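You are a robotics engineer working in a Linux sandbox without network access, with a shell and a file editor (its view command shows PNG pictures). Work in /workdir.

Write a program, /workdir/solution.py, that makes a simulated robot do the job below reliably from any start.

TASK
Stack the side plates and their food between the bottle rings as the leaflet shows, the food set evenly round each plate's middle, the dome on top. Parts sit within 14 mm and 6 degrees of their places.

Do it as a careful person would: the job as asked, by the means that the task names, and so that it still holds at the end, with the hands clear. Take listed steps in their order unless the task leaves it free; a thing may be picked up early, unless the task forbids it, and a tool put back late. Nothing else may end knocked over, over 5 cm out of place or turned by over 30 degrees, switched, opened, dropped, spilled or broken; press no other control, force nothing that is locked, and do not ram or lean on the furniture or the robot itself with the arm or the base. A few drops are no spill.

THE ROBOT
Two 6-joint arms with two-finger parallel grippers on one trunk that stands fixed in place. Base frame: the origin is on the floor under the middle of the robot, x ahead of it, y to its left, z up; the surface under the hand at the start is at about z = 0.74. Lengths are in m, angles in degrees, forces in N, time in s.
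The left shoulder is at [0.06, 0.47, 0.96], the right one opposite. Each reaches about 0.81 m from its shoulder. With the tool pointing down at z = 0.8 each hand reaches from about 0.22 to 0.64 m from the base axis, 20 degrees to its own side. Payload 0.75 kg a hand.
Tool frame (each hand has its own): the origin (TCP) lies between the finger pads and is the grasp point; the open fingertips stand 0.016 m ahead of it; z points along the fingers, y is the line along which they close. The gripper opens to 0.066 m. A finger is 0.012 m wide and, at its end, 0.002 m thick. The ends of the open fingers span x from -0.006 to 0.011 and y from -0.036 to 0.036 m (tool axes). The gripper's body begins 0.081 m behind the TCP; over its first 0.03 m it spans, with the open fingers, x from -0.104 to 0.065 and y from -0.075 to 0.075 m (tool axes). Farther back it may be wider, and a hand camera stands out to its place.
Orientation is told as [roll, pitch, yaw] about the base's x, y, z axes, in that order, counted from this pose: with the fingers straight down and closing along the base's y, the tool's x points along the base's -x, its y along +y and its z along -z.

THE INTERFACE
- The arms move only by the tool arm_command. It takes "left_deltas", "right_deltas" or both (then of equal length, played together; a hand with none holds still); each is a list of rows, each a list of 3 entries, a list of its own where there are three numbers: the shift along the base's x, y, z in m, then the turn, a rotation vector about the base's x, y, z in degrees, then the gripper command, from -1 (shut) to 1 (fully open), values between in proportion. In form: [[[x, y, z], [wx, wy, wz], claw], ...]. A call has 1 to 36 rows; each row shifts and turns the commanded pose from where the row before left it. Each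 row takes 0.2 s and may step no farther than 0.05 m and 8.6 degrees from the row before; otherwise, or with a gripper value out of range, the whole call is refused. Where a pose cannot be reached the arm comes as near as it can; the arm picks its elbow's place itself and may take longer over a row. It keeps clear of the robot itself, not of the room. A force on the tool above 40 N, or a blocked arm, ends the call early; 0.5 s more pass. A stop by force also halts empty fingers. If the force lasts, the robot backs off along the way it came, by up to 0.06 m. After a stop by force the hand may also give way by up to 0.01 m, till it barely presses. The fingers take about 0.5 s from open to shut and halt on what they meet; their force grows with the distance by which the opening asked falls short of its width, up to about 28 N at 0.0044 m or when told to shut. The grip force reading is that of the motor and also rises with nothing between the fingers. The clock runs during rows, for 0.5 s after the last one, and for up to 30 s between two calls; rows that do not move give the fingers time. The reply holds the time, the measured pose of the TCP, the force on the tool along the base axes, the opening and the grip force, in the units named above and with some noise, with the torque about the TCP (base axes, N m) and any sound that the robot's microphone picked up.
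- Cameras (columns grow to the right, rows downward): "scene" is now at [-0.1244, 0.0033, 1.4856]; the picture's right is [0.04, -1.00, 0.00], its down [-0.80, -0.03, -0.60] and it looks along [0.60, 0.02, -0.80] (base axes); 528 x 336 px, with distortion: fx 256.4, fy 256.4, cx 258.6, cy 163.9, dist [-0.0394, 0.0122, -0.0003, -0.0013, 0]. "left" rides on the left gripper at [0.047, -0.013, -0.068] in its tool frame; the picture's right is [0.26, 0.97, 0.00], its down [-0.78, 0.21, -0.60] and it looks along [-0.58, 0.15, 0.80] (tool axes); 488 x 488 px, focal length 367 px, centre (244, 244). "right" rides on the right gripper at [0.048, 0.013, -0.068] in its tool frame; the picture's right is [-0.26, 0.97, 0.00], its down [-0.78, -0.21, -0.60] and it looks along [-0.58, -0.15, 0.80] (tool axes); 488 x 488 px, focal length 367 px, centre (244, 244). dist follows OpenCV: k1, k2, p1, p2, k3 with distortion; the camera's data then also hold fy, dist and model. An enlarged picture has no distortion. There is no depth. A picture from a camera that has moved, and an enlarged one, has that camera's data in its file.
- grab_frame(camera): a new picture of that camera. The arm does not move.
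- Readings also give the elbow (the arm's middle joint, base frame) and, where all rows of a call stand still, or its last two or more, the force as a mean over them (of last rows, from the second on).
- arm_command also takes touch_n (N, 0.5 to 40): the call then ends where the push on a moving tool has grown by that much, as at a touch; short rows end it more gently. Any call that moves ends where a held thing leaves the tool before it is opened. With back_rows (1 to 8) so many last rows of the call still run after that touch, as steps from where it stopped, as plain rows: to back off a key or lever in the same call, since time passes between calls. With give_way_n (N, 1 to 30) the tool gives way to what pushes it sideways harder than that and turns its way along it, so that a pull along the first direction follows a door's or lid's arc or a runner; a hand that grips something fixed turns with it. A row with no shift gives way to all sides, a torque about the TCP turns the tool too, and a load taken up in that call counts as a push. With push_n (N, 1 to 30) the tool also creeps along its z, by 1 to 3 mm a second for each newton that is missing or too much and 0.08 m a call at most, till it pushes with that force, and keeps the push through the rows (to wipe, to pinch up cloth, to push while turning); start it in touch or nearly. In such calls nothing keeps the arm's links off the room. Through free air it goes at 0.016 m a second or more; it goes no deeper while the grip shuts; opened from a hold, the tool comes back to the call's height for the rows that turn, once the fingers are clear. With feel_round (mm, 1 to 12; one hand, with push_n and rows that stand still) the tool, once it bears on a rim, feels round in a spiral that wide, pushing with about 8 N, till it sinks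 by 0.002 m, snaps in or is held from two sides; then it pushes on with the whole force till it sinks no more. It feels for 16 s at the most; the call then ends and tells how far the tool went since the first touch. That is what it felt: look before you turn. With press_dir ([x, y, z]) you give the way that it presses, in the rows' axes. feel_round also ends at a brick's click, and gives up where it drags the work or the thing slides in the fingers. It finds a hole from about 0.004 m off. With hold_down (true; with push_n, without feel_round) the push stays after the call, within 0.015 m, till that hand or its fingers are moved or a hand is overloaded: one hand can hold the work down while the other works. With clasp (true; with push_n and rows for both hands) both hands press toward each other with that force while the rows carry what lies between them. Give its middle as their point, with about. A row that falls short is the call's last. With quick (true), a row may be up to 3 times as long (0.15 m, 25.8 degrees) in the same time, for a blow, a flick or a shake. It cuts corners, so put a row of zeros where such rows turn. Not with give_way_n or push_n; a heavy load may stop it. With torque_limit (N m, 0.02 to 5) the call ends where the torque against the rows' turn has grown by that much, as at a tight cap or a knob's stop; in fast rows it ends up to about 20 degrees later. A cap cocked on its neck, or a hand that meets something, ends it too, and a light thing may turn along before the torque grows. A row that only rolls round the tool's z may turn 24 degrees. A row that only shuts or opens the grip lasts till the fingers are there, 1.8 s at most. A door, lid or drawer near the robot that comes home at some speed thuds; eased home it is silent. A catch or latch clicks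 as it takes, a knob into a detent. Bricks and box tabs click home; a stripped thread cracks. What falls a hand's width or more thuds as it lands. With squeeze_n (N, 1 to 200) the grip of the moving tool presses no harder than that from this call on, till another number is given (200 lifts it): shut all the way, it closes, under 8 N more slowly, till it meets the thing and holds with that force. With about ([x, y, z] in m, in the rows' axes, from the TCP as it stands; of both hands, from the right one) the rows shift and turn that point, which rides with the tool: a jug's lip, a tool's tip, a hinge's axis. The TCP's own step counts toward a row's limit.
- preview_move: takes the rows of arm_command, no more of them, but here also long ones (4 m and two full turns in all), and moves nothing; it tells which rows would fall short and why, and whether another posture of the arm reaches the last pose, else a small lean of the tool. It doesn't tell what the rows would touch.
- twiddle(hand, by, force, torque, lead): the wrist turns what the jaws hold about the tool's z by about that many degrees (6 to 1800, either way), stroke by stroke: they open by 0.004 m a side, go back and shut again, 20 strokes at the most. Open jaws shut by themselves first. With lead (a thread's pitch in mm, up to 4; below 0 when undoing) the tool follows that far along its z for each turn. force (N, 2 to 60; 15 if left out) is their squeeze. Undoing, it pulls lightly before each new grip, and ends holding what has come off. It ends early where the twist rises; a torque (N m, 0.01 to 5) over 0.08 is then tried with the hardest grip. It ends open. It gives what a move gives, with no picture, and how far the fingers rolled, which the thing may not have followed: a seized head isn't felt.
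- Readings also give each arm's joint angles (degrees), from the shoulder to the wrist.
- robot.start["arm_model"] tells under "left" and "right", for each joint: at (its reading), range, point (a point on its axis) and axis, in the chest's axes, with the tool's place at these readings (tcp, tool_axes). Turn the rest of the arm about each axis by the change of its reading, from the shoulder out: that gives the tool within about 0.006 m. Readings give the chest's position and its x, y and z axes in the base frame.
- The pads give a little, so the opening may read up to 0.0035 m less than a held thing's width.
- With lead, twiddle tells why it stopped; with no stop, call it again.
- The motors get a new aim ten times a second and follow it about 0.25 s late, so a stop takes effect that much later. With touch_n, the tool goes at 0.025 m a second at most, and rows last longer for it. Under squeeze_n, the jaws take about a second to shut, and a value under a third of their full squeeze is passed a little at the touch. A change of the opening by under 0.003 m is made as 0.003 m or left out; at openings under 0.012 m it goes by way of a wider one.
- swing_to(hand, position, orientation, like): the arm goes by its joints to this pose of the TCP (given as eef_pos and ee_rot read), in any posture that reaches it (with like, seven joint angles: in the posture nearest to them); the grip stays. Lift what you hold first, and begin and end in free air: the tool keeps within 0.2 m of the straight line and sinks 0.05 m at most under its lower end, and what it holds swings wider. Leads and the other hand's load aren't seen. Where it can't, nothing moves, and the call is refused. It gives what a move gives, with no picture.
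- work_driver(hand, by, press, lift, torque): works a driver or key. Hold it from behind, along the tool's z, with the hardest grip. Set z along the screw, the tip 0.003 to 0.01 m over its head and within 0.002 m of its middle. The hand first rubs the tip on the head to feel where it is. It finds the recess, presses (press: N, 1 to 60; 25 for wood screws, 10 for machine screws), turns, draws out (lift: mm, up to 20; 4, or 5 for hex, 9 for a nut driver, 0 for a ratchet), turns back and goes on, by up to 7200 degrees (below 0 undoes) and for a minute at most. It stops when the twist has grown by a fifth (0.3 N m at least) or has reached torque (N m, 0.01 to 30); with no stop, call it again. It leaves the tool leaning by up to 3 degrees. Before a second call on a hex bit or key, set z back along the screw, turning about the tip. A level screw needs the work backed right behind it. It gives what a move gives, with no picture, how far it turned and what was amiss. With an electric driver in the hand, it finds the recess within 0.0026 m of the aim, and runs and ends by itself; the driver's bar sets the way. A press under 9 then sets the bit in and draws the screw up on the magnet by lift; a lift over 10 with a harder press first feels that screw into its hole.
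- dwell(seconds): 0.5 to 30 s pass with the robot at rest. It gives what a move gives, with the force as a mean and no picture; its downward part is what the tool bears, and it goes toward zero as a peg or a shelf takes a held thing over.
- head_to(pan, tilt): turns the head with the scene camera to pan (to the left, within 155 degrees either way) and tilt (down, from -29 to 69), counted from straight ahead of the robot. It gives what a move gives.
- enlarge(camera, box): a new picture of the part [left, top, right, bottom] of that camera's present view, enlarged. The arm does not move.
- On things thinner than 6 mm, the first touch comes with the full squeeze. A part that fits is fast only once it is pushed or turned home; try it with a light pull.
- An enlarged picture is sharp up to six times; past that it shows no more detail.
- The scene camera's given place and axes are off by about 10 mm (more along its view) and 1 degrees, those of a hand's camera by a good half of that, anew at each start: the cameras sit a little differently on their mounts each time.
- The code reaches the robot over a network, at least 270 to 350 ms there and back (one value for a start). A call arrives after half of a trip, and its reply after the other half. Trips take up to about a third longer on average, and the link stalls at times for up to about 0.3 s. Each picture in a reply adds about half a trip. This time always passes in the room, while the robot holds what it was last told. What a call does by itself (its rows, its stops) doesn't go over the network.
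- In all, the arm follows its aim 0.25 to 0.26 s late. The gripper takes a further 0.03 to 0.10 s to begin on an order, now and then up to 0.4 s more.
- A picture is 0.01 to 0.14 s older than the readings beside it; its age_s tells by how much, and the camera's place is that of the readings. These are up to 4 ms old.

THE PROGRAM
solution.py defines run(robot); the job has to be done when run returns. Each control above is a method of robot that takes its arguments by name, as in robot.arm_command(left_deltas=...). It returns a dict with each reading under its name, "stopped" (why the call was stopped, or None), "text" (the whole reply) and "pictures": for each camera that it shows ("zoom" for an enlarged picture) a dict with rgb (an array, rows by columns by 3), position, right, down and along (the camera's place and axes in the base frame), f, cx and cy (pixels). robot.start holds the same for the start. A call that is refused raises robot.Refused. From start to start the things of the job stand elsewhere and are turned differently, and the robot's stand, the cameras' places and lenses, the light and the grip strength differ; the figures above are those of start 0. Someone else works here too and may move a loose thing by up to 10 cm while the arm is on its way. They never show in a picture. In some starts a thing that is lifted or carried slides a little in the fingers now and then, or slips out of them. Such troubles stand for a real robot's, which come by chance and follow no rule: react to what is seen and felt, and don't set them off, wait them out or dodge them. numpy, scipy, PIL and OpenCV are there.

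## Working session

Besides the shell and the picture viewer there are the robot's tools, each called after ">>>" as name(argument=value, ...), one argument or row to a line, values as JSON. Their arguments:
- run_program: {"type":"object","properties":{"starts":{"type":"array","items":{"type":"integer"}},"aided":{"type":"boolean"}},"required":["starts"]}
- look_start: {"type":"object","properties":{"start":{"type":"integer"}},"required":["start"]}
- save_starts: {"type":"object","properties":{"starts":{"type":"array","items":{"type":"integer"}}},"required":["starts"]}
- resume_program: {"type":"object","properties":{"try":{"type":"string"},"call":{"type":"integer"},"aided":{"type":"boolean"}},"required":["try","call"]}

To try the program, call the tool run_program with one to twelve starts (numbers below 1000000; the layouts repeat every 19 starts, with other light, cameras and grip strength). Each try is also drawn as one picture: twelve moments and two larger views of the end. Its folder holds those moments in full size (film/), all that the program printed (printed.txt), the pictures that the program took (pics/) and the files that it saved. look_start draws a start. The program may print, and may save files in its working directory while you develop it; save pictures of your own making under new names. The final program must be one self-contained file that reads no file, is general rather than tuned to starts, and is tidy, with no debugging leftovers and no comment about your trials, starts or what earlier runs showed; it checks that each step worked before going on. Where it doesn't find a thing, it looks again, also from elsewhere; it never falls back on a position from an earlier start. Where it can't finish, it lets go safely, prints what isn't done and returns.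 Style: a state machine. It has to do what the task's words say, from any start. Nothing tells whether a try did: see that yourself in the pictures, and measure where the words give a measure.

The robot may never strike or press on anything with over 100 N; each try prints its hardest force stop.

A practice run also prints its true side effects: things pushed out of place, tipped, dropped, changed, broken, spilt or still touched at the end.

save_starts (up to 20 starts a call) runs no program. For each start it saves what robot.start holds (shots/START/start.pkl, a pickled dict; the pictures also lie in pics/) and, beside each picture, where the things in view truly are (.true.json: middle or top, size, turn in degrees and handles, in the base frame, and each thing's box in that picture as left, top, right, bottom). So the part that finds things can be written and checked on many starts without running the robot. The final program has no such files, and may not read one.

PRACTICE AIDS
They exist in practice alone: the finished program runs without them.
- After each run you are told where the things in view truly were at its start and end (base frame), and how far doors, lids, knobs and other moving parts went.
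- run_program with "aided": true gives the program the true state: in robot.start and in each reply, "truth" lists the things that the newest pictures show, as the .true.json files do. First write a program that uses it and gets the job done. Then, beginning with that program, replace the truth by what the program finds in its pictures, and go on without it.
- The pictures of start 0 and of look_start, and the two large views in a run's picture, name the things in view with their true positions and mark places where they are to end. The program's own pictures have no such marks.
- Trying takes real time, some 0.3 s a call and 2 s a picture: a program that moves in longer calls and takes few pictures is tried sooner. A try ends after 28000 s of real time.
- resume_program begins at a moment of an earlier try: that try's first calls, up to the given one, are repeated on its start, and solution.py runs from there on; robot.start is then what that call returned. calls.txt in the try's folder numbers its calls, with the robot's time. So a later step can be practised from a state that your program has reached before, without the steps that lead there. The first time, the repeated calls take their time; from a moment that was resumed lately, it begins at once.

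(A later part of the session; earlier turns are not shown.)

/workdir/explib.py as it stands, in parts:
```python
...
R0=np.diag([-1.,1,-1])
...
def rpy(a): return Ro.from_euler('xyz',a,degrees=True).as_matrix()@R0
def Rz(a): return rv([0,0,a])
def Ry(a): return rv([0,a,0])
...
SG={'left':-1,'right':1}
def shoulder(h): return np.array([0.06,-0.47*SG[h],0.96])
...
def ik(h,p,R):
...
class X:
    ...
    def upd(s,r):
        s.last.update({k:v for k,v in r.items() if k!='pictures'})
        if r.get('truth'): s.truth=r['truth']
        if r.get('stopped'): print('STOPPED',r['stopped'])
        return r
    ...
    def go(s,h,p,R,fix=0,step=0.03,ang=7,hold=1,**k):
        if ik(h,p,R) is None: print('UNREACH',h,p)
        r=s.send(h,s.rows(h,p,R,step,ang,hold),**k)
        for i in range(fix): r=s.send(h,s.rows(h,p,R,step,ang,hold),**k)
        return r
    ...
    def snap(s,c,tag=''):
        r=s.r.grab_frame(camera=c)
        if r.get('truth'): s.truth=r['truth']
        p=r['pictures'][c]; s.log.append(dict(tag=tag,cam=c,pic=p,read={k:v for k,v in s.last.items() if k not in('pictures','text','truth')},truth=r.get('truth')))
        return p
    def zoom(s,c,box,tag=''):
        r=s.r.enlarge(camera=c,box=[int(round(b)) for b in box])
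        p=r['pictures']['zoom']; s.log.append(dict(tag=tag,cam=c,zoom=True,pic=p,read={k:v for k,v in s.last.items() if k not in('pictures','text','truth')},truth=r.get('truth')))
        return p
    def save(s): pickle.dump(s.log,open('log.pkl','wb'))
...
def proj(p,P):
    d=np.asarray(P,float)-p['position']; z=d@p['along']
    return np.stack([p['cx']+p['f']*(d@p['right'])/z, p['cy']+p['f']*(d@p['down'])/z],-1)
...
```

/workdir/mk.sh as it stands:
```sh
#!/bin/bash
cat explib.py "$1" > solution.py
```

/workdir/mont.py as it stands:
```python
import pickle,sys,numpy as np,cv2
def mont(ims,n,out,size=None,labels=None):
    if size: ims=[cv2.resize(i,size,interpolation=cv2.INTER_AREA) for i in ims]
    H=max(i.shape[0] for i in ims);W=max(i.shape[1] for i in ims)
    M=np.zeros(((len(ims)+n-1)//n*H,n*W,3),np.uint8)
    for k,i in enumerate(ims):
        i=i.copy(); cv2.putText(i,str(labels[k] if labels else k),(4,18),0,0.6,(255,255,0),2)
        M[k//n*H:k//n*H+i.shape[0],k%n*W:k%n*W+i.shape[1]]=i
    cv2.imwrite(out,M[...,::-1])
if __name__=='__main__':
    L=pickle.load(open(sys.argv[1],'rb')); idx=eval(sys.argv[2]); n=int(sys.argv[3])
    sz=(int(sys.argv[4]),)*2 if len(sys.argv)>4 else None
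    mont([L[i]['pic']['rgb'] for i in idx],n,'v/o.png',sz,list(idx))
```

```bash
cd /workdir; cat > calreg.py <<'E'
import pickle,numpy as np
from explib import *
D=pickle.load(open('v/cal.pkl','rb'))
def joints(h,q):
    s=SG[h]; ez,ey=np.array([0,0,1.]),np.array([0,1.,0]); P=[];A=[]
    p=shoulder(h); P.append(p);A.append(s*ez); R=Rz(s*q[0]); P.append(p);A.append(R@ey)
    R=R@Ry(q[1]); p=p+R@[0.0596,0,0.3]; P.append(p);A.append(R@ey)
    R=R@Ry(q[3]); p=p+R@[0,0,0.3]; P.append(p);A.append(s*R@ez)
    R=R@Rz(s*q[4]); P.append(p);A.append(R@ey); R=R@Ry(q[5]); P.append(p);A.append(s*R@ez); R=R@Rz(s*q[6])
    return np.array(P),np.array(A),p+R@[0,0,0.1997],R
def feats(h,o):
    P,A,tcp,R=joints(h,o['q']); c=o['pic']['position']
    J=np.vstack([np.cross(A,c-P).T*np.pi/180*1000,A.T])
    ms=[(0.8,(P[1]+P[2])/2,1),(0.9,(P[2]+P[3])/2,2),(0.9,P[4]+R@[-0.015,0,0.09],5)]
    tau=np.array([sum(np.cross(cm-P[j],[0,0,-9.8*m])@A[j] for m,cm,k in ms if k>=j) for j in range(6)])
    mount=np.zeros((6,6)); mount[:3,:3]=R; mount[3:,3:]=R
    return J,tau,mount,np.radians(o['q'][[0,1,3,4,5,6]]),tcp,R,c
def regress(key,kind,verbose=False):
    s,h=key; X=[];Y=[];Wt=[]
    for o in D[key]:
        C=o['C']; d=o['d'][:6]-C[:6,6]/C[6,6]*o['d'][6]; C=C[:6,:6]-np.outer(C[:6,6],C[:6,6])/C[6,6]
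        C=C+np.diag([.3,.3,.3,.05,.05,.05])**2
        J,tau,mount,q,tcp,R,c=feats(h,o); cols=[(J,1.5),(mount[:,:3],5),(mount[:,3:],1)]
        if 'g' in kind: cols.append((J[:,1:5]*tau[1:5],1))
        if 'b' in kind: cols.append((J[:,1:]*np.tanh(tau[1:]/.03),1))
        if 's' in kind: cols.append((J*(q-[.6,.3,1.4,0,1.2,0]),1))
        if 'e' in kind: cols+= [(J*np.sin(q),1),(J*np.cos(q),1)]
        if 'E' in kind: cols+= [(J*np.sin(2*q),.5),(J*np.cos(2*q),.5)]
        if 'B' in kind:
            b=np.eye(6); b[:3,3:]=np.cross(np.eye(3),c-shoulder(h)).T*np.pi/.18; cols+=[(b[:,:3],5),(b[:,3:],1)]
        X.append(np.hstack([a for a,_ in cols])); pr=np.concatenate([[b]*a.shape[1] for a,b in cols]); Y.append(d); Wt.append(np.linalg.inv(np.linalg.cholesky(C)))
    X=np.array(X);Y=np.array(Y);Wt=np.array(Wt); w=np.ones(len(X))
    def solve(w):
        A=((Wt@X)*w[:,None,None]).reshape(-1,X.shape[2]); b=((Wt@Y[...,None])*w[:,None,None]).ravel()
        return np.linalg.solve(A.T@A+np.diag(1/pr**2),A.T@b)
    for it in range(8):
        th=solve(w); r=Y-X@th; m=np.sqrt(((Wt@r[...,None])**2).mean((1,2))); w=1/np.sqrt(1+(m/2)**2)
    loo=np.array([Y[i]-X[i]@solve(w*(np.arange(len(X))!=i)) for i in range(len(X))]); m=np.sqrt(((Wt@loo[...,None])**2).mean((1,2)))
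    print(key,kind.ljust(5),'LOO med m %.2f'%np.median(m),'med|r|',np.median(np.abs(loo),0).round(2))
    if verbose: print('    ',th.round(2))
    return loo,th
if __name__=='__main__':
  for k in D:
    for kind in('','g','gb','gs','ge','geE','gB'): regress(k,kind,kind in('ge','gs'))
E
python3 calreg.py
```

```text
(0, 'right')       LOO med m 1.90 med|r| [1.16 1.47 1.47 0.28 0.22 0.11]
(0, 'right') g     LOO med m 1.91 med|r| [1.11 1.57 1.37 0.29 0.21 0.11]
(0, 'right') gb    LOO med m 1.82 med|r| [1.14 1.61 1.38 0.28 0.2  0.1 ]
(0, 'right') gs    LOO med m 1.67 med|r| [1.06 1.53 1.38 0.27 0.23 0.1 ]
     [ -1.36   0.29  -1.51   3.09   1.65  -1.94   1.92   0.86 -11.39   0.03  -0.22  -0.98   0.04   0.11  -1.46  -0.03  -0.07  -0.21   0.01  -1.13   0.04  -0.02]
(0, 'right') ge    LOO med m 1.66 med|r| [1.03 1.49 1.32 0.27 0.21 0.09]
     [ -1.66   0.22  -1.48   4.07   1.47  -1.97   1.78   0.81 -11.17   0.02  -0.23  -0.98   0.04   0.11  -1.39   0.04   0.11  -0.19  -0.02  -1.02   0.22  -0.02   0.32   0.1
  -0.02  -0.99  -0.01   0.09]
(0, 'right') geE   LOO med m 1.71 med|r| [1.09 1.54 1.27 0.26 0.22 0.12]
(0, 'right') gB    LOO med m 1.21 med|r| [1.05 1.04 0.99 0.16 0.2  0.08]
(0, 'left')       LOO med m 1.19 med|r| [0.43 0.42 1.2  0.09 0.15 0.06]
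(0, 'left') g     LOO med m 1.10 med|r| [0.46 0.45 1.14 0.07 0.13 0.07]
(0, 'left') gb    LOO med m 1.09 med|r| [0.45 0.41 1.14 0.07 0.14 0.07]
(0, 'left') gs    LOO med m 1.01 med|r| [0.47 0.37 0.99 0.06 0.15 0.1 ]
     [ 0.31 -0.41 -0.5  -1.1   0.49  1.25  7.42  4.09  2.52  0.02  0.09 -0.81  0.04  0.03  1.03  0.38  0.07  0.11  0.36  0.24  0.31 -0.01]
(0, 'left') ge    LOO med m 1.07 med|r| [0.47 0.38 0.96 0.07 0.14 0.06]
     [ 0.21 -0.74 -0.38 -0.77  0.69  1.24  7.39  4.14  2.68  0.02  0.1  -0.77  0.09  0.03  0.92  0.34  0.16 -0.15 -0.08  0.15 -0.05  0.01  0.01  0.04 -0.4  -0.34 -0.32  0.09]
(0, 'left') geE   LOO med m 1.07 med|r| [0.46 0.37 0.95 0.06 0.14 0.06]
(0, 'left') gB    LOO med m 0.98 med|r| [0.66 0.58 0.86 0.1  0.12 0.07]
(4, 'right')       LOO med m 1.49 med|r| [0.68 1.04 1.76 0.14 0.19 0.06]
(4, 'right') g     LOO med m 1.49 med|r| [0.66 1.05 1.67 0.14 0.21 0.06]
(4, 'right') gb    LOO med m 1.51 med|r| [0.67 1.09 1.65 0.14 0.22 0.07]
(4, 'right') gs    LOO med m 1.57 med|r| [0.68 1.11 1.6  0.12 0.21 0.07]
     [-0.08 -0.39  0.1   0.1  -0.35  0.8  -2.6  -0.12 -1.54  0.22  0.4   0.36  0.03  0.05 -0.05 -0.24  0.05 -0.04  0.06 -0.01 -0.05  0.01]
(4, 'right') ge    LOO med m 1.57 med|r| [0.72 1.18 1.63 0.12 0.23 0.09]
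     [-0.43 -0.72 -0.24  0.03 -0.47  0.8  -2.65 -0.15 -1.28  0.22  0.41  0.36  0.02  0.2  -0.14 -0.5   0.25  0.16 -0.28 -0.07  0.15  0.02  0.27  0.39 -0.1   0.08  0.2   0.01]
(4, 'right') geE   LOO med m 1.58 med|r| [0.72 1.24 1.65 0.12 0.23 0.07]
(4, 'right') gB    LOO med m 1.37 med|r| [0.9  1.06 1.39 0.15 0.2  0.07]
(4, 'left')       LOO med m 1.66 med|r| [0.69 0.62 1.08 0.12 0.12 0.08]
(4, 'left') g     LOO med m 1.52 med|r| [0.74 0.64 1.04 0.1  0.1  0.08]
(4, 'left') gb    LOO med m 1.50 med|r| [0.76 0.64 1.04 0.1  0.1  0.08]
(4, 'left') gs    LOO med m 1.49 med|r| [0.93 0.72 0.92 0.1  0.1  0.08]
     [ 1.1  -1.78  0.34 -2.68 -0.31 -1.27 -7.53 -3.1   9.3  -0.24 -0.05  0.38  0.24 -0.11  0.4  -0.11  0.07 -1.04  0.29  0.    0.07  0.05]
(4, 'left') ge    LOO med m 1.52 med|r| [0.96 0.71 0.87 0.09 0.1  0.07]
     [ 0.97 -1.63  0.43 -2.34 -0.22 -1.29 -7.53 -3.08  9.4  -0.24 -0.05  0.37  0.26 -0.1   0.38 -0.21  0.13 -1.2  -0.1  -0.09 -0.04  0.09  0.09  0.04 -0.3  -0.34 -0.05  0.06]
(4, 'left') geE   LOO med m 1.53 med|r| [0.99 0.74 0.89 0.09 0.1  0.09]
(4, 'left') gB    LOO med m 1.28 med|r| [0.77 0.62 0.84 0.09 0.11 0.07]
(11, 'right')       LOO med m 2.19 med|r| [1.7  0.82 1.9  0.23 0.25 0.11]
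(11, 'right') g     LOO med m 2.04 med|r| [1.7  1.22 1.36 0.28 0.2  0.11]
(11, 'right') gb    LOO med m 2.15 med|r| [1.64 1.18 1.34 0.29 0.19 0.11]
(11, 'right') gs    LOO med m 2.02 med|r| [1.63 1.06 1.19 0.26 0.2  0.1 ]
     [ 0.47 -1.4  -0.32 -0.98 -0.6  -2.07 -4.97 -1.02 -3.11 -0.03 -0.18 -0.91  0.17  0.14 -0.34 -0.2  -0.02 -0.31  0.31 -0.8  -0.06 -0.  ]
(11, 'right') ge    LOO med m 2.12 med|r| [1.59 0.93 1.27 0.26 0.2  0.11]
     [ 0.54 -1.36  0.22 -0.88 -0.49 -2.06 -4.95 -0.98 -3.21 -0.03 -0.17 -0.9   0.27 -0.03 -0.38 -0.06 -0.06 -1.11  0.21 -0.83 -0.14  0.02 -0.06 -0.46 -0.28 -0.1  -0.01 -0.02]
(11, 'right') geE   LOO med m 2.04 med|r| [1.63 1.02 1.25 0.27 0.21 0.12]
(11, 'right') gB    LOO med m 1.34 med|r| [1.08 0.91 0.94 0.1  0.2  0.08]
(11, 'left')       LOO med m 2.21 med|r| [0.92 0.78 1.04 0.15 0.15 0.13]
(11, 'left') g     LOO med m 2.19 med|r| [0.93 0.77 1.06 0.13 0.14 0.13]
(11, 'left') gb    LOO med m 2.17 med|r| [0.85 0.85 1.01 0.12 0.15 0.14]
(11, 'left') gs    LOO med m 2.10 med|r| [1.15 0.8  1.05 0.11 0.14 0.11]
     [-0.33 -0.1  -0.33 -0.21  1.64  0.73 -2.6   5.13  6.73 -0.15 -0.41 -0.3   0.11 -0.12 -0.96 -0.13 -0.24 -0.83  0.06 -0.58  0.03  0.04]
(11, 'left') ge    LOO med m 2.18 med|r| [0.96 0.85 1.07 0.08 0.13 0.08]
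     [ 0.19 -0.09 -0.22 -0.08  0.56  0.72 -2.6   5.14  6.76 -0.14 -0.39 -0.3   0.07 -0.1  -1.23 -0.19 -0.53 -0.56 -0.16 -0.68  1.07  0.1  -0.28  0.48 -0.   -0.15  0.4   0.05]
(11, 'left') geE   LOO med m 2.18 med|r| [1.   0.8  1.1  0.08 0.13 0.11]
(11, 'left') gB    LOO med m 1.48 med|r| [0.67 0.69 0.94 0.1  0.18 0.08]
```

```bash
cd /workdir
cat > e4.py <<'E'
def run(robot):
    x=X(robot); T=list(x.truth)
    rows={}
    for h in('left','right'):
        rows[h]=x.rows(h,[0.305,-0.584*SG[h],1.08],Rz(-25*SG[h])@R0,step=0.5,ang=90)[0]
    x.upd(robot.arm_command(**{h+'_deltas':[[(np.array(r[0])/16).tolist(),(np.array(r[1])/16).tolist(),1]]*16 for h,r in rows.items()}))
    x.upd(robot.head_to(pan=0,tilt=48))
    p=x.snap('scene','all')
    for y in(0.38,-0.05,-0.48):
        u,v=proj(p,[0.48,y,0.75]); k=p['f']/256; x.zoom('scene',[u-100*k,v-63*k,u+100*k,v+63*k],'tile')
    for t in T:
        if 'plate' in t['name'] or 'bottle' in t['name'] or 'board' in t['name']:
            u,v=proj(p,t['centre']); w=60 if 'board' in t['name'] else 44; x.zoom('scene',[u-w,v-w*.636,u+w,v+w*.636],t['name'])
    if abs(T[0]['centre'][0]-0.574)<1e-4:
        h='right'; c=p['position']; P=np.array([0.36,-0.1,1.02]); d=P-c; d/=np.linalg.norm(d)
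        pitch=np.degrees(np.arcsin(-d[2])); az=np.degrees(np.arctan2(d[1],d[0]))
        x.go(h,P,R0)
        for roll,g in((0,1),(0,-1),(90,1),(180,1)):
            R=Rz(az)@Ry(pitch-8)@Rz(roll)@R0; print(ik(h,P,R)); x.grip[h]=g
            x.go(h,P,R,hold=3); u,v=proj(p,P-R[:,2]*0.06); x.zoom('scene',[u-80,v-51,u+80,v+51],'grip')
    x.save()
E
./mk.sh e4.py
```

```text
(no output)
```

>>> run_program(
  starts=[0,4,11,20,21,22,24,25,26,27,28,29],
  aided=true,
)

```text
start 0: the program ran to its end; ended at 30 s after 22 calls; force stops 0; side effects: none; picture: runs/007_start0/film.png
truly, at the start (base frame, m): navy side plate middle [0.574, -0.143, 0.75], turned -88.0 degrees; pale blue side plate middle [0.58, 0.109, 0.75], turned -91.0 degrees; patterned side plate middle [0.69, -0.382, 0.75], turned -89.0 degrees; bottle ring middle [0.46, 0.328, 0.77], turned -84.0 degrees; bottle ring middle [0.372, 0.134, 0.77], turned -93.0 degrees; bottle dome middle [0.447, -0.439, 0.792], turned 107.0 degrees; apple piece middle [0.407, -0.063, 0.764], turned -94.0 degrees; apple piece middle [0.351, -0.065, 0.764], turned -94.0 degrees; apple piece middle [0.412, -0.148, 0.764], turned -88.0 degrees; brownie middle [0.299, -0.131, 0.758], turned 86.0 degrees; brownie middle [0.433, -0.294, 0.76], turned -157.0 degrees; mini pepper middle [0.354, -0.215, 0.761], turned 5.0 degrees; mini pepper middle [0.311, -0.295, 0.752], turned 112.0 degrees; snack board middle [0.381, -0.154, 0.745], turned -88.0 degrees
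truly, at the end (base frame, m): navy side plate middle [0.574, -0.143, 0.75], turned -88.0 degrees; pale blue side plate middle [0.58, 0.109, 0.75], turned -91.0 degrees; patterned side plate middle [0.69, -0.382, 0.75], turned -89.0 degrees; bottle ring middle [0.46, 0.328, 0.77], turned -84.0 degrees; bottle ring middle [0.372, 0.134, 0.77], turned -93.0 degrees; bottle dome middle [0.447, -0.439, 0.792], turned 107.0 degrees; apple piece middle [0.407, -0.063, 0.764], turned -94.0 degrees; apple piece middle [0.351, -0.065, 0.764], turned -94.0 degrees; apple piece middle [0.412, -0.148, 0.764], turned -88.0 degrees; brownie middle [0.299, -0.131, 0.758], turned 86.0 degrees; brownie middle [0.433, -0.294, 0.76], turned -157.0 degrees; mini pepper middle [0.354, -0.215, 0.761], turned 5.0 degrees; mini pepper middle [0.311, -0.295, 0.752], turned 112.0 degrees; snack board middle [0.381, -0.154, 0.745], turned -88.0 degrees
[ 39.7979  41.2067   0.      42.1162  31.2998 117.2305  61.092 ]
[ 39.7979  41.2067   0.      42.1162  31.2998 117.2305  61.092 ]
[ 39.7979  41.2067   0.      42.1162  31.2998 117.2305 -28.908 ]
[  39.7979   41.2067    0.       42.1162   31.2998  117.2305 -118.908 ]

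start 4: the program ran to its end; ended at 12 s after 13 calls; force stops 0; side effects: none; picture: runs/007_start4/film.png
truly, at the start (base frame, m): navy side plate middle [0.591, 0.033, 0.75], turned -71.0 degrees; pale blue side plate middle [0.592, 0.299, 0.75], turned -77.0 degrees; patterned side plate middle [0.589, -0.245, 0.75], turned 77.0 degrees; bottle ring middle [0.385, 0.44, 0.77], turned -87.0 degrees; bottle ring middle [0.378, 0.214, 0.77], turned -89.0 degrees; bottle dome middle [0.379, -0.262, 0.792], turned -85.0 degrees; apple piece middle [0.412, 0.085, 0.764], turned -95.0 degrees; apple piece middle [0.356, 0.085, 0.764], turned -95.0 degrees; apple piece middle [0.414, 0.0, 0.764], turned -90.0 degrees; brownie middle [0.307, 0.007, 0.759], turned 91.0 degrees; brownie middle [0.415, -0.09, 0.763], turned -85.0 degrees; mini pepper middle [0.354, -0.065, 0.761], turned 4.0 degrees; mini pepper middle [0.354, -0.113, 0.761], turned 6.0 degrees; snack board middle [0.383, -0.005, 0.745], turned -90.0 degrees; stacking leaflet middle [0.851, 0.365, 0.873], turned -92.0 degrees
truly, at the end (base frame, m): navy side plate middle [0.591, 0.033, 0.75], turned -71.0 degrees; pale blue side plate middle [0.592, 0.299, 0.75], turned -77.0 degrees; patterned side plate middle [0.589, -0.245, 0.75], turned 77.0 degrees; bottle ring middle [0.385, 0.44, 0.77], turned -87.0 degrees; bottle ring middle [0.378, 0.214, 0.77], turned -89.0 degrees; bottle dome middle [0.379, -0.262, 0.792], turned -85.0 degrees; apple piece middle [0.412, 0.085, 0.764], turned -95.0 degrees; apple piece middle [0.356, 0.085, 0.764], turned -95.0 degrees; apple piece middle [0.414, 0.0, 0.764], turned -90.0 degrees; brownie middle [0.307, 0.007, 0.759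], turned 91.0 degrees; brownie middle [0.415, -0.09, 0.763], turned -85.0 degrees; mini pepper middle [0.354, -0.065, 0.761], turned 4.0 degrees; mini pepper middle [0.354, -0.113, 0.761], turned 6.0 degrees

start 11: the program ran to its end; ended at 10 s after 13 calls; force stops 0; side effects: none; picture: runs/007_start11/film.png
truly, at the start (base frame, m): navy side plate middle [0.551, -0.148, 0.75], turned -92.0 degrees; pale blue side plate middle [0.532, 0.102, 0.75], turned -78.0 degrees; patterned side plate middle [0.581, -0.468, 0.75], turned -84.0 degrees; bottle ring middle [0.326, 0.228, 0.77], turned -88.0 degrees; bottle ring middle [0.322, 0.011, 0.77], turned -95.0 degrees; bottle dome middle [0.337, -0.56, 0.792], turned -48.0 degrees; apple piece middle [0.363, -0.116, 0.764], turned -96.0 degrees; apple piece middle [0.307, -0.116, 0.764], turned -96.0 degrees; apple piece middle [0.365, -0.201, 0.764], turned -90.0 degrees; brownie middle [0.288, -0.194, 0.763], turned 56.0 degrees; brownie middle [0.365, -0.291, 0.763], turned -85.0 degrees; mini pepper middle [0.568, -0.304, 0.751], turned 11.0 degrees; mini pepper middle [0.294, -0.277, 0.761], turned 87.0 degrees; snack board middle [0.333, -0.205, 0.745], turned -90.0 degrees
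truly, at the end (base frame, m): navy side plate middle [0.551, -0.148, 0.75], turned -92.0 degrees; pale blue side plate middle [0.532, 0.102, 0.75], turned -78.0 degrees; patterned side plate middle [0.581, -0.468, 0.75], turned -84.0 degrees; bottle ring middle [0.326, 0.228, 0.77], turned -88.0 degrees; bottle ring middle [0.322, 0.011, 0.77], turned -95.0 degrees; bottle dome middle [0.337, -0.56, 0.792], turned -48.0 degrees; apple piece middle [0.363, -0.116, 0.764], turned -96.0 degrees; apple piece middle [0.307, -0.116, 0.764], turned -96.0 degrees; apple piece middle [0.365, -0.201, 0.764], turned -90.0 degrees; brownie middle [0.288, -0.194, 0.763], turned 56.0 degrees; brownie middle [0.365, -0.291, 0.763], turned -85.0 degrees; mini pepper middle [0.568, -0.304, 0.751], turned 11.0 degrees; mini pepper middle [0.294, -0.277, 0.761], turned 87.0 degrees

start 20: the program ran to its end; ended at 11 s after 13 calls; force stops 0; side effects: none; picture: runs/007_start20/film.png
truly, at the start (base frame, m): navy side plate middle [0.608, -0.136, 0.75], turned -98.0 degrees; pale blue side plate middle [0.603, 0.184, 0.75], turned 95.0 degrees; patterned side plate middle [0.593, -0.416, 0.75], turned -97.0 degrees; bottle ring middle [0.392, 0.276, 0.77], turned -88.0 degrees; bottle ring middle [0.383, 0.106, 0.77], turned 93.0 degrees; bottle dome middle [0.388, -0.404, 0.792], turned -79.0 degrees; apple piece middle [0.419, -0.042, 0.764], turned -102.0 degrees; apple piece middle [0.363, -0.036, 0.764], turned -102.0 degrees; apple piece middle [0.411, -0.126, 0.764], turned -97.0 degrees; brownie middle [0.303, -0.105, 0.758], turned -105.0 degrees; brownie middle [0.402, -0.216, 0.763], turned -91.0 degrees; mini pepper middle [0.344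, -0.184, 0.761], turned -3.0 degrees; mini pepper middle [0.339, -0.232, 0.761], turned 0.0 degrees; snack board middle [0.38, -0.128, 0.745], turned -96.0 degrees
truly, at the end (base frame, m): navy side plate middle [0.608, -0.136, 0.75], turned -98.0 degrees; pale blue side plate middle [0.603, 0.184, 0.75], turned 95.0 degrees; patterned side plate middle [0.593, -0.416, 0.75], turned -97.0 degrees; bottle ring middle [0.392, 0.276, 0.77], turned -88.0 degrees; bottle ring middle [0.383, 0.106, 0.77], turned 93.0 degrees; bottle dome middle [0.388, -0.404, 0.792], turned -79.0 degrees; apple piece middle [0.419, -0.042, 0.764], turned -102.0 degrees; apple piece middle [0.363, -0.036, 0.764], turned -102.0 degrees; apple piece middle [0.411, -0.126, 0.764], turned -97.0 degrees; brownie middle [0.303, -0.105, 0.758], turned -105.0 degrees; brownie middle [0.402, -0.216, 0.763], turned -91.0 degrees; mini pepper middle [0.344, -0.184, 0.761], turned -3.0 degrees; mini pepper middle [0.339, -0.232, 0.761], turned 0.0 degrees

start 21: the program ran to its end; ended at 11 s after 13 calls; force stops 0; side effects: none; picture: runs/007_start21/film.png
truly, at the start (base frame, m): navy side plate middle [0.579, -0.071, 0.75], turned -4.0 degrees; pale blue side plate middle [0.585, 0.209, 0.75], turned -84.0 degrees; patterned side plate middle [0.572, -0.363, 0.75], turned -94.0 degrees; bottle ring middle [0.379, 0.325, 0.77], turned -117.0 degrees; bottle ring middle [0.384, 0.119, 0.77], turned -98.0 degrees; bottle dome middle [0.383, -0.383, 0.792], turned -94.0 degrees; apple piece middle [0.412, -0.015, 0.764], turned -95.0 degrees; apple piece middle [0.356, -0.015, 0.764], turned -95.0 degrees; apple piece middle [0.414, -0.1, 0.764], turned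 -90.0 degrees; brownie middle [0.353, -0.1, 0.763], turned -90.0 degrees; brownie middle [0.374, -0.229, 0.763], turned 173.0 degrees; mini pepper middle [0.309, -0.213, 0.754], turned -90.0 degrees; mini pepper middle [0.295, -0.057, 0.751], turned -91.0 degrees; snack board middle [0.383, -0.105, 0.745], turned -90.0 degrees
truly, at the end (base frame, m): navy side plate middle [0.579, -0.071, 0.75], turned -4.0 degrees; pale blue side plate middle [0.585, 0.209, 0.75], turned -84.0 degrees; patterned side plate middle [0.572, -0.363, 0.75], turned -94.0 degrees; bottle ring middle [0.379, 0.325, 0.77], turned -117.0 degrees; bottle ring middle [0.384, 0.119, 0.77], turned -98.0 degrees; bottle dome middle [0.383, -0.383, 0.792], turned -94.0 degrees; apple piece middle [0.412, -0.015, 0.764], turned -95.0 degrees; apple piece middle [0.356, -0.015, 0.764], turned -95.0 degrees; apple piece middle [0.414, -0.1, 0.764], turned -90.0 degrees; brownie middle [0.353, -0.1, 0.763], turned -90.0 degrees; brownie middle [0.374, -0.229, 0.763], turned 173.0 degrees; mini pepper middle [0.309, -0.213, 0.754], turned -90.0 degrees; mini pepper middle [0.295, -0.057, 0.751], turned -91.0 degrees

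start 22: the program ran to its end; ended at 11 s after 13 calls; force stops 0; side effects: none; picture: runs/007_start22/film.png
truly, at the start (base frame, m): navy side plate middle [0.578, -0.093, 0.75], turned -94.0 degrees; pale blue side plate middle [0.579, 0.137, 0.75], turned -88.0 degrees; patterned side plate middle [0.597, -0.341, 0.75], turned -117.0 degrees; bottle ring middle [0.422, 0.319, 0.77], turned -90.0 degrees; bottle ring middle [0.386, 0.111, 0.77], turned -90.0 degrees; bottle dome middle [0.378, -0.422, 0.792], turned -96.0 degrees; apple piece middle [0.412, -0.065, 0.764], turned -95.0 degrees; apple piece middle [0.356, -0.065, 0.764], turned -95.0 degrees; apple piece middle [0.414, -0.15, 0.764], turned -90.0 degrees; brownie middle [0.353, -0.15, 0.763], turned -90.0 degrees; brownie middle [0.429, -0.264, 0.763], turned -71.0 degrees; mini pepper middle [0.297, -0.166, 0.751], turned 91.0 degrees; mini pepper middle [0.331, -0.276, 0.761], turned -73.0 degrees; snack board middle [0.383, -0.155, 0.745], turned -90.0 degrees
truly, at the end (base frame, m): navy side plate middle [0.578, -0.093, 0.75], turned -94.0 degrees; pale blue side plate middle [0.579, 0.137, 0.75], turned -88.0 degrees; patterned side plate middle [0.597, -0.341, 0.75], turned -117.0 degrees; bottle ring middle [0.422, 0.319, 0.77], turned -90.0 degrees; bottle ring middle [0.386, 0.111, 0.77], turned -90.0 degrees; bottle dome middle [0.378, -0.422, 0.792], turned -96.0 degrees; apple piece middle [0.412, -0.065, 0.764], turned -95.0 degrees; apple piece middle [0.356, -0.065, 0.764], turned -95.0 degrees; apple piece middle [0.414, -0.15, 0.764], turned -90.0 degrees; brownie middle [0.353, -0.15, 0.763], turned -90.0 degrees; brownie middle [0.429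, -0.264, 0.763], turned -71.0 degrees; mini pepper middle [0.297, -0.166, 0.751], turned 91.0 degrees; mini pepper middle [0.331, -0.276, 0.761], turned -73.0 degrees

start 24: the program ran to its end; ended at 12 s after 13 calls; force stops 1, the hardest at 40 N; side effects: none; picture: runs/007_start24/film.png
truly, at the start (base frame, m): navy side plate middle [0.533, 0.007, 0.75], turned -85.0 degrees; pale blue side plate middle [0.555, 0.315, 0.75], turned -84.0 degrees; patterned side plate middle [0.581, -0.26, 0.75], turned -86.0 degrees; bottle ring middle [0.342, 0.386, 0.77], turned -93.0 degrees; bottle ring middle [0.328, 0.217, 0.77], turned -92.0 degrees; bottle dome middle [0.357, -0.217, 0.792], turned -97.0 degrees; apple piece middle [0.351, 0.095, 0.764], turned -96.0 degrees; apple piece middle [0.295, 0.095, 0.764], turned -96.0 degrees; apple piece middle [0.353, 0.01, 0.764], turned -91.0 degrees; brownie middle [0.291, 0.01, 0.763], turned -91.0 degrees; brownie middle [0.366, -0.078, 0.763], turned -64.0 degrees; mini pepper middle [0.292, -0.055, 0.761], turned 3.0 degrees; mini pepper middle [0.292, -0.103, 0.761], turned 6.0 degrees; snack board middle [0.321, 0.005, 0.745], turned -90.0 degrees
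truly, at the end (base frame, m): navy side plate middle [0.533, 0.007, 0.75], turned -85.0 degrees; pale blue side plate middle [0.555, 0.315, 0.75], turned -84.0 degrees; patterned side plate middle [0.581, -0.26, 0.75], turned -86.0 degrees; bottle ring middle [0.342, 0.386, 0.77], turned -93.0 degrees; bottle ring middle [0.328, 0.217, 0.77], turned -92.0 degrees; bottle dome middle [0.357, -0.217, 0.792], turned -97.0 degrees; apple piece middle [0.351, 0.095, 0.764], turned -96.0 degrees; apple piece middle [0.295, 0.095, 0.764], turned -96.0 degrees; apple piece middle [0.353, 0.01, 0.764], turned -91.0 degrees; brownie middle [0.291, 0.01, 0.763], turned -91.0 degrees; brownie middle [0.366, -0.078, 0.763], turned -64.0 degrees; mini pepper middle [0.292, -0.055, 0.761], turned 3.0 degrees; mini pepper middle [0.292, -0.103, 0.761], turned 6.0 degrees
STOPPED stopped in row 16 (right hand): the force on the tool passed its limit at 40 N (the readings are from after the stop); the commanded pose is now the measured one

start 25: the program ran to its end; ended at 12 s after 13 calls; force stops 0; side effects: none; picture: runs/007_start25/film.png
truly, at the start (base frame, m): navy side plate middle [0.589, -0.14, 0.75], turned 158.0 degrees; pale blue side plate middle [0.596, 0.132, 0.75], turned -85.0 degrees; patterned side plate middle [0.614, -0.435, 0.75], turned -20.0 degrees; bottle ring middle [0.394, 0.25, 0.77], turned -83.0 degrees; bottle ring middle [0.387, 0.076, 0.77], turned -83.0 degrees; bottle dome middle [0.389, -0.394, 0.792], turned -74.0 degrees; apple piece middle [0.394, -0.053, 0.764], turned -92.0 degrees; apple piece middle [0.338, -0.057, 0.764], turned -92.0 degrees; apple piece middle [0.402, -0.138, 0.764], turned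 -87.0 degrees; brownie middle [0.34, -0.142, 0.763], turned -87.0 degrees; brownie middle [0.418, -0.265, 0.763], turned -106.0 degrees; mini pepper middle [0.346, -0.207, 0.761], turned 7.0 degrees; mini pepper middle [0.349, -0.255, 0.761], turned 10.0 degrees; snack board middle [0.37, -0.145, 0.745], turned -86.0 degrees
truly, at the end (base frame, m): navy side plate middle [0.589, -0.14, 0.75], turned 158.0 degrees; pale blue side plate middle [0.596, 0.132, 0.75], turned -85.0 degrees; patterned side plate middle [0.614, -0.435, 0.75], turned -20.0 degrees; bottle ring middle [0.394, 0.25, 0.77], turned -83.0 degrees; bottle ring middle [0.387, 0.076, 0.77], turned -83.0 degrees; bottle dome middle [0.389, -0.394, 0.792], turned -74.0 degrees; apple piece middle [0.394, -0.053, 0.764], turned -92.0 degrees; apple piece middle [0.338, -0.057, 0.764], turned -92.0 degrees; apple piece middle [0.402, -0.138, 0.764], turned -87.0 degrees; brownie middle [0.34, -0.142, 0.763], turned -87.0 degrees; brownie middle [0.418, -0.265, 0.763], turned -106.0 degrees; mini pepper middle [0.346, -0.207, 0.761], turned 7.0 degrees; mini pepper middle [0.349, -0.255, 0.761], turned 10.0 degrees

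start 26: the program ran to its end; ended at 10 s after 13 calls; force stops 0; side effects: none; picture: runs/007_start26/film.png
truly, at the start (base frame, m): navy side plate middle [0.604, -0.098, 0.75], turned -92.0 degrees; pale blue side plate middle [0.588, 0.146, 0.75], turned -107.0 degrees; patterned side plate middle [0.686, -0.362, 0.75], turned -98.0 degrees; bottle ring middle [0.37, 0.277, 0.77], turned -93.0 degrees; bottle ring middle [0.385, 0.104, 0.77], turned -94.0 degrees; bottle dome middle [0.422, -0.398, 0.792], turned -97.0 degrees; apple piece middle [0.43, -0.047, 0.764], turned -98.0 degrees; apple piece middle [0.374, -0.045, 0.764], turned -98.0 degrees; apple piece middle [0.428, -0.132, 0.764], turned -93.0 degrees; brownie middle [0.324, -0.108, 0.76], turned 175.0 degrees; brownie middle [0.437, -0.247, 0.763], turned 160.0 degrees; mini pepper middle [0.365, -0.194, 0.761], turned 1.0 degrees; mini pepper middle [0.342, -0.251, 0.761], turned 161.0 degrees; snack board middle [0.397, -0.136, 0.745], turned -92.0 degrees
truly, at the end (base frame, m): navy side plate middle [0.604, -0.098, 0.75], turned -92.0 degrees; pale blue side plate middle [0.588, 0.146, 0.75], turned -107.0 degrees; patterned side plate middle [0.686, -0.362, 0.75], turned -98.0 degrees; bottle ring middle [0.37, 0.277, 0.77], turned -93.0 degrees; bottle ring middle [0.385, 0.104, 0.77], turned -94.0 degrees; bottle dome middle [0.422, -0.398, 0.792], turned -97.0 degrees; apple piece middle [0.43, -0.047, 0.764], turned -98.0 degrees; apple piece middle [0.374, -0.045, 0.764], turned -98.0 degrees; apple piece middle [0.428, -0.132, 0.764], turned -93.0 degrees; brownie middle [0.324, -0.108, 0.76], turned 175.0 degrees; brownie middle [0.437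, -0.247, 0.763], turned 160.0 degrees; mini pepper middle [0.365, -0.194, 0.761], turned 1.0 degrees; mini pepper middle [0.342, -0.251, 0.761], turned 161.0 degrees

start 27: the program ran to its end; ended at 11 s after 13 calls; force stops 0; side effects: none; picture: runs/007_start27/film.png
truly, at the start (base frame, m): navy side plate middle [0.591, -0.129, 0.75], turned -94.0 degrees; pale blue side plate middle [0.585, 0.11, 0.75], turned -72.0 degrees; patterned side plate middle [0.605, -0.494, 0.75], turned -15.0 degrees; bottle ring middle [0.495, 0.329, 0.77], turned -75.0 degrees; bottle ring middle [0.368, 0.099, 0.77], turned -91.0 degrees; bottle dome middle [0.39, -0.438, 0.792], turned -86.0 degrees; apple piece middle [0.412, -0.065, 0.764], turned -95.0 degrees; apple piece middle [0.356, -0.065, 0.764], turned -95.0 degrees; apple piece middle [0.477, -0.323, 0.754], turned -87.0 degrees; brownie middle [0.404, -0.145, 0.763], turned -176.0 degrees; brownie middle [0.584, -0.275, 0.753], turned -71.0 degrees; mini pepper middle [0.354, -0.215, 0.761], turned 4.0 degrees; mini pepper middle [0.339, -0.272, 0.761], turned -34.0 degrees; snack board middle [0.383, -0.155, 0.745], turned -90.0 degrees
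truly, at the end (base frame, m): navy side plate middle [0.591, -0.129, 0.75], turned -94.0 degrees; pale blue side plate middle [0.585, 0.11, 0.75], turned -72.0 degrees; patterned side plate middle [0.605, -0.494, 0.75], turned -15.0 degrees; bottle ring middle [0.495, 0.329, 0.77], turned -75.0 degrees; bottle ring middle [0.368, 0.099, 0.77], turned -91.0 degrees; bottle dome middle [0.39, -0.438, 0.792], turned -86.0 degrees; apple piece middle [0.412, -0.065, 0.764], turned -95.0 degrees; apple piece middle [0.356, -0.065, 0.764], turned -95.0 degrees; apple piece middle [0.477, -0.323, 0.754], turned -87.0 degrees; brownie middle [0.404, -0.145, 0.763], turned -176.0 degrees; brownie middle [0.584, -0.275, 0.753], turned -71.0 degrees; mini pepper middle [0.354, -0.215, 0.761], turned 4.0 degrees; mini pepper middle [0.339, -0.272, 0.761], turned -34.0 degrees

start 28: the program ran to its end; ended at 11 s after 13 calls; force stops 0; side effects: none; picture: runs/007_start28/film.png
truly, at the start (base frame, m): navy side plate middle [0.577, 0.021, 0.75], turned -86.0 degrees; pale blue side plate middle [0.573, 0.313, 0.75], turned -91.0 degrees; patterned side plate middle [0.615, -0.252, 0.75], turned -143.0 degrees; bottle ring middle [0.376, 0.407, 0.77], turned -81.0 degrees; bottle ring middle [0.382, 0.233, 0.77], turned -103.0 degrees; bottle dome middle [0.387, -0.268, 0.792], turned -78.0 degrees; apple piece middle [0.424, 0.088, 0.764], turned -100.0 degrees; apple piece middle [0.368, 0.092, 0.764], turned -100.0 degrees; apple piece middle [0.419, 0.003, 0.764], turned -95.0 degrees; brownie middle [0.338, 0.013, 0.763], turned -27.0 degrees; brownie middle [0.443, -0.143, 0.76], turned -77.0 degrees; mini pepper middle [0.354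, -0.057, 0.761], turned -1.0 degrees; mini pepper middle [0.351, -0.105, 0.761], turned 2.0 degrees; snack board middle [0.388, 0.001, 0.745], turned -94.0 degrees
truly, at the end (base frame, m): navy side plate middle [0.577, 0.021, 0.75], turned -86.0 degrees; pale blue side plate middle [0.573, 0.313, 0.75], turned -91.0 degrees; patterned side plate middle [0.615, -0.252, 0.75], turned -143.0 degrees; bottle ring middle [0.376, 0.407, 0.77], turned -81.0 degrees; bottle ring middle [0.382, 0.233, 0.77], turned -103.0 degrees; bottle dome middle [0.387, -0.268, 0.792], turned -78.0 degrees; apple piece middle [0.424, 0.088, 0.764], turned -100.0 degrees; apple piece middle [0.368, 0.092, 0.764], turned -100.0 degrees; apple piece middle [0.419, 0.003, 0.764], turned -95.0 degrees; brownie middle [0.338, 0.013, 0.763], turned -27.0 degrees; brownie middle [0.443, -0.143, 0.76], turned -77.0 degrees; mini pepper middle [0.354, -0.057, 0.761], turned -1.0 degrees; mini pepper middle [0.351, -0.105, 0.761], turned 2.0 degrees

start 29: the program ran to its end; ended at 11 s after 13 calls; force stops 0; side effects: none; picture: runs/007_start29/film.png
truly, at the start (base frame, m): navy side plate middle [0.588, 0.015, 0.75], turned -104.0 degrees; pale blue side plate middle [0.594, 0.271, 0.75], turned -86.0 degrees; patterned side plate middle [0.6, -0.277, 0.75], turned -76.0 degrees; bottle ring middle [0.393, 0.391, 0.77], turned -85.0 degrees; bottle ring middle [0.379, 0.223, 0.77], turned -95.0 degrees; bottle dome middle [0.388, -0.256, 0.792], turned -81.0 degrees; apple piece middle [0.412, 0.085, 0.764], turned -95.0 degrees; apple piece middle [0.356, 0.085, 0.764], turned -95.0 degrees; apple piece middle [0.414, 0.0, 0.764], turned -90.0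 degrees; brownie middle [0.306, 0.007, 0.759], turned -68.0 degrees; brownie middle [0.431, -0.15, 0.758], turned 5.0 degrees; mini pepper middle [0.354, -0.065, 0.761], turned 4.0 degrees; mini pepper middle [0.354, -0.113, 0.761], turned 6.0 degrees; snack board middle [0.383, -0.005, 0.745], turned -90.0 degrees
truly, at the end (base frame, m): navy side plate middle [0.588, 0.015, 0.75], turned -104.0 degrees; pale blue side plate middle [0.594, 0.271, 0.75], turned -86.0 degrees; patterned side plate middle [0.6, -0.277, 0.75], turned -76.0 degrees; bottle ring middle [0.393, 0.391, 0.77], turned -85.0 degrees; bottle ring middle [0.379, 0.223, 0.77], turned -95.0 degrees; bottle dome middle [0.388, -0.256, 0.792], turned -81.0 degrees; apple piece middle [0.412, 0.085, 0.764], turned -95.0 degrees; apple piece middle [0.356, 0.085, 0.764], turned -95.0 degrees; apple piece middle [0.414, 0.0, 0.764], turned -90.0 degrees; brownie middle [0.306, 0.007, 0.759], turned -68.0 degrees; brownie middle [0.431, -0.15, 0.758], turned 5.0 degrees; mini pepper middle [0.354, -0.065, 0.761], turned 4.0 degrees; mini pepper middle [0.354, -0.113, 0.761], turned 6.0 degrees; snack board middle [0.383, -0.005, 0.745], turned -90.0 degrees
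```

```bash
cd /workdir
python3 -c "
import pickle,cv2
from mont import mont
S=(24,4,28,29,11,20)
Ls=[pickle.load(open(f'runs/007_start{s}/log.pkl','rb')) for s in S]
print(Ls[0][0]['read']['right_eef_pos'],Ls[0][0]['read']['right_ee_rot'],Ls[0][0]['read']['right_ft_force'])
mont([L[0]['pic']['rgb'] for L in Ls],3,'v/o.png',None,S)
"
```

```text
[0.3028, -0.5622, 1.0836] [1.8, 0.6, -23.7] [2.7, 0.5, 3.4]
```

View /workdir/v/o.png

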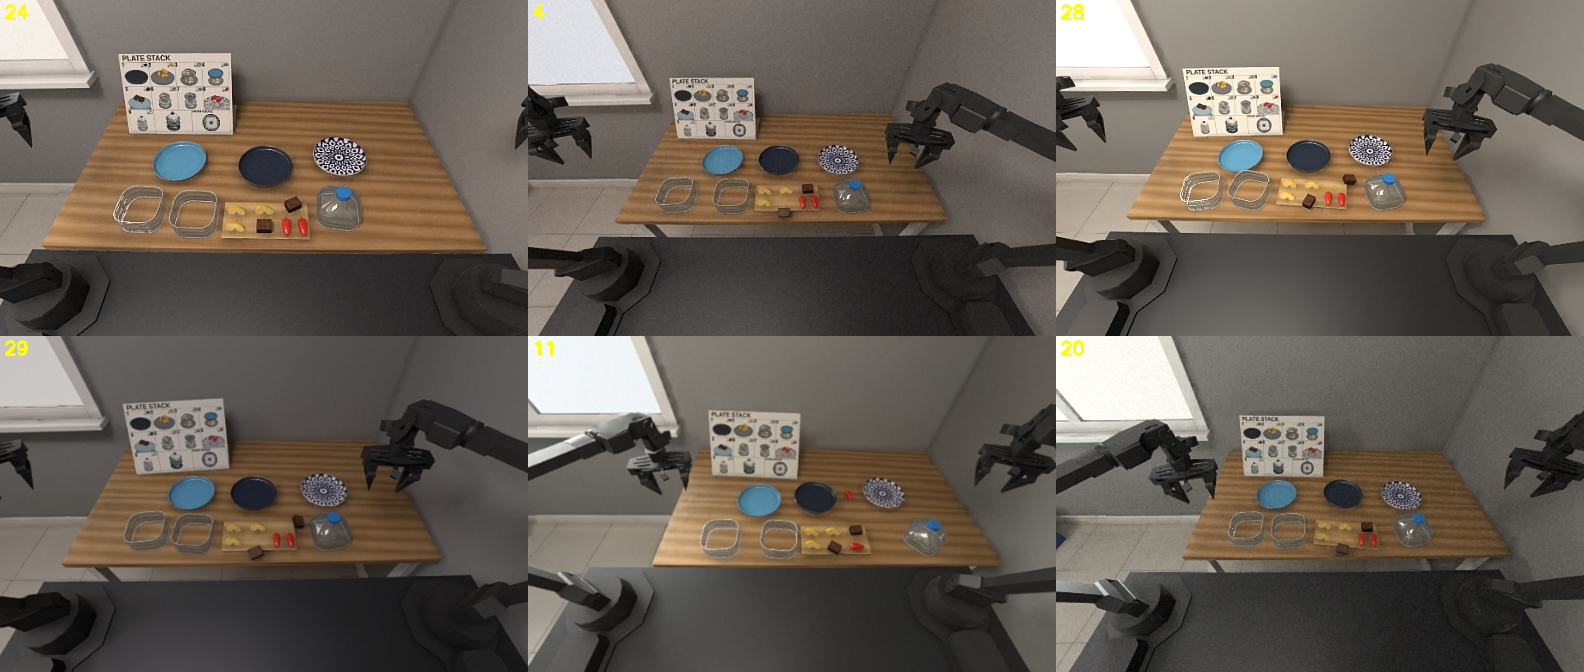

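```bash
cd /workdir
cat > grip.py <<'E'
import pickle,cv2,numpy as np
from explib import *
from mont import mont
L=[l for l in pickle.load(open('runs/007_start0/log.pkl','rb')) if l['tag']=='grip']
ims=[]
for k,l in enumerate(L):
    p=l['pic']; P=np.array(l['read']['right_eef_pos']); R=rpy(l['read']['right_ee_rot'])
    ax=0 if k==2 else 1
    a,b=np.meshgrid(np.arange(-120,120,.5),np.arange(-190,30,.5)); X=np.zeros(a.shape+(3,)); X[...,ax]=a/1000; X[...,2]=b/1000
    uv=(proj(p,X@R.T+P)-.5).astype(np.float32)
    im=cv2.remap((255*(p['rgb']/255.)**.55).astype(np.uint8),uv[...,0],uv[...,1],cv2.INTER_CUBIC)
    for t in range(0,480,40): im[::4,t]=(0,255,0) if t!=240 else (255,0,0)
    for t in range(20,440,40): im[t,::4]=(0,255,0) if t!=380 else (255,0,0)
    ims.append(im)
mont(ims,2,'v/o.png')
E
python3 grip.py
```

```text
(no output)
```

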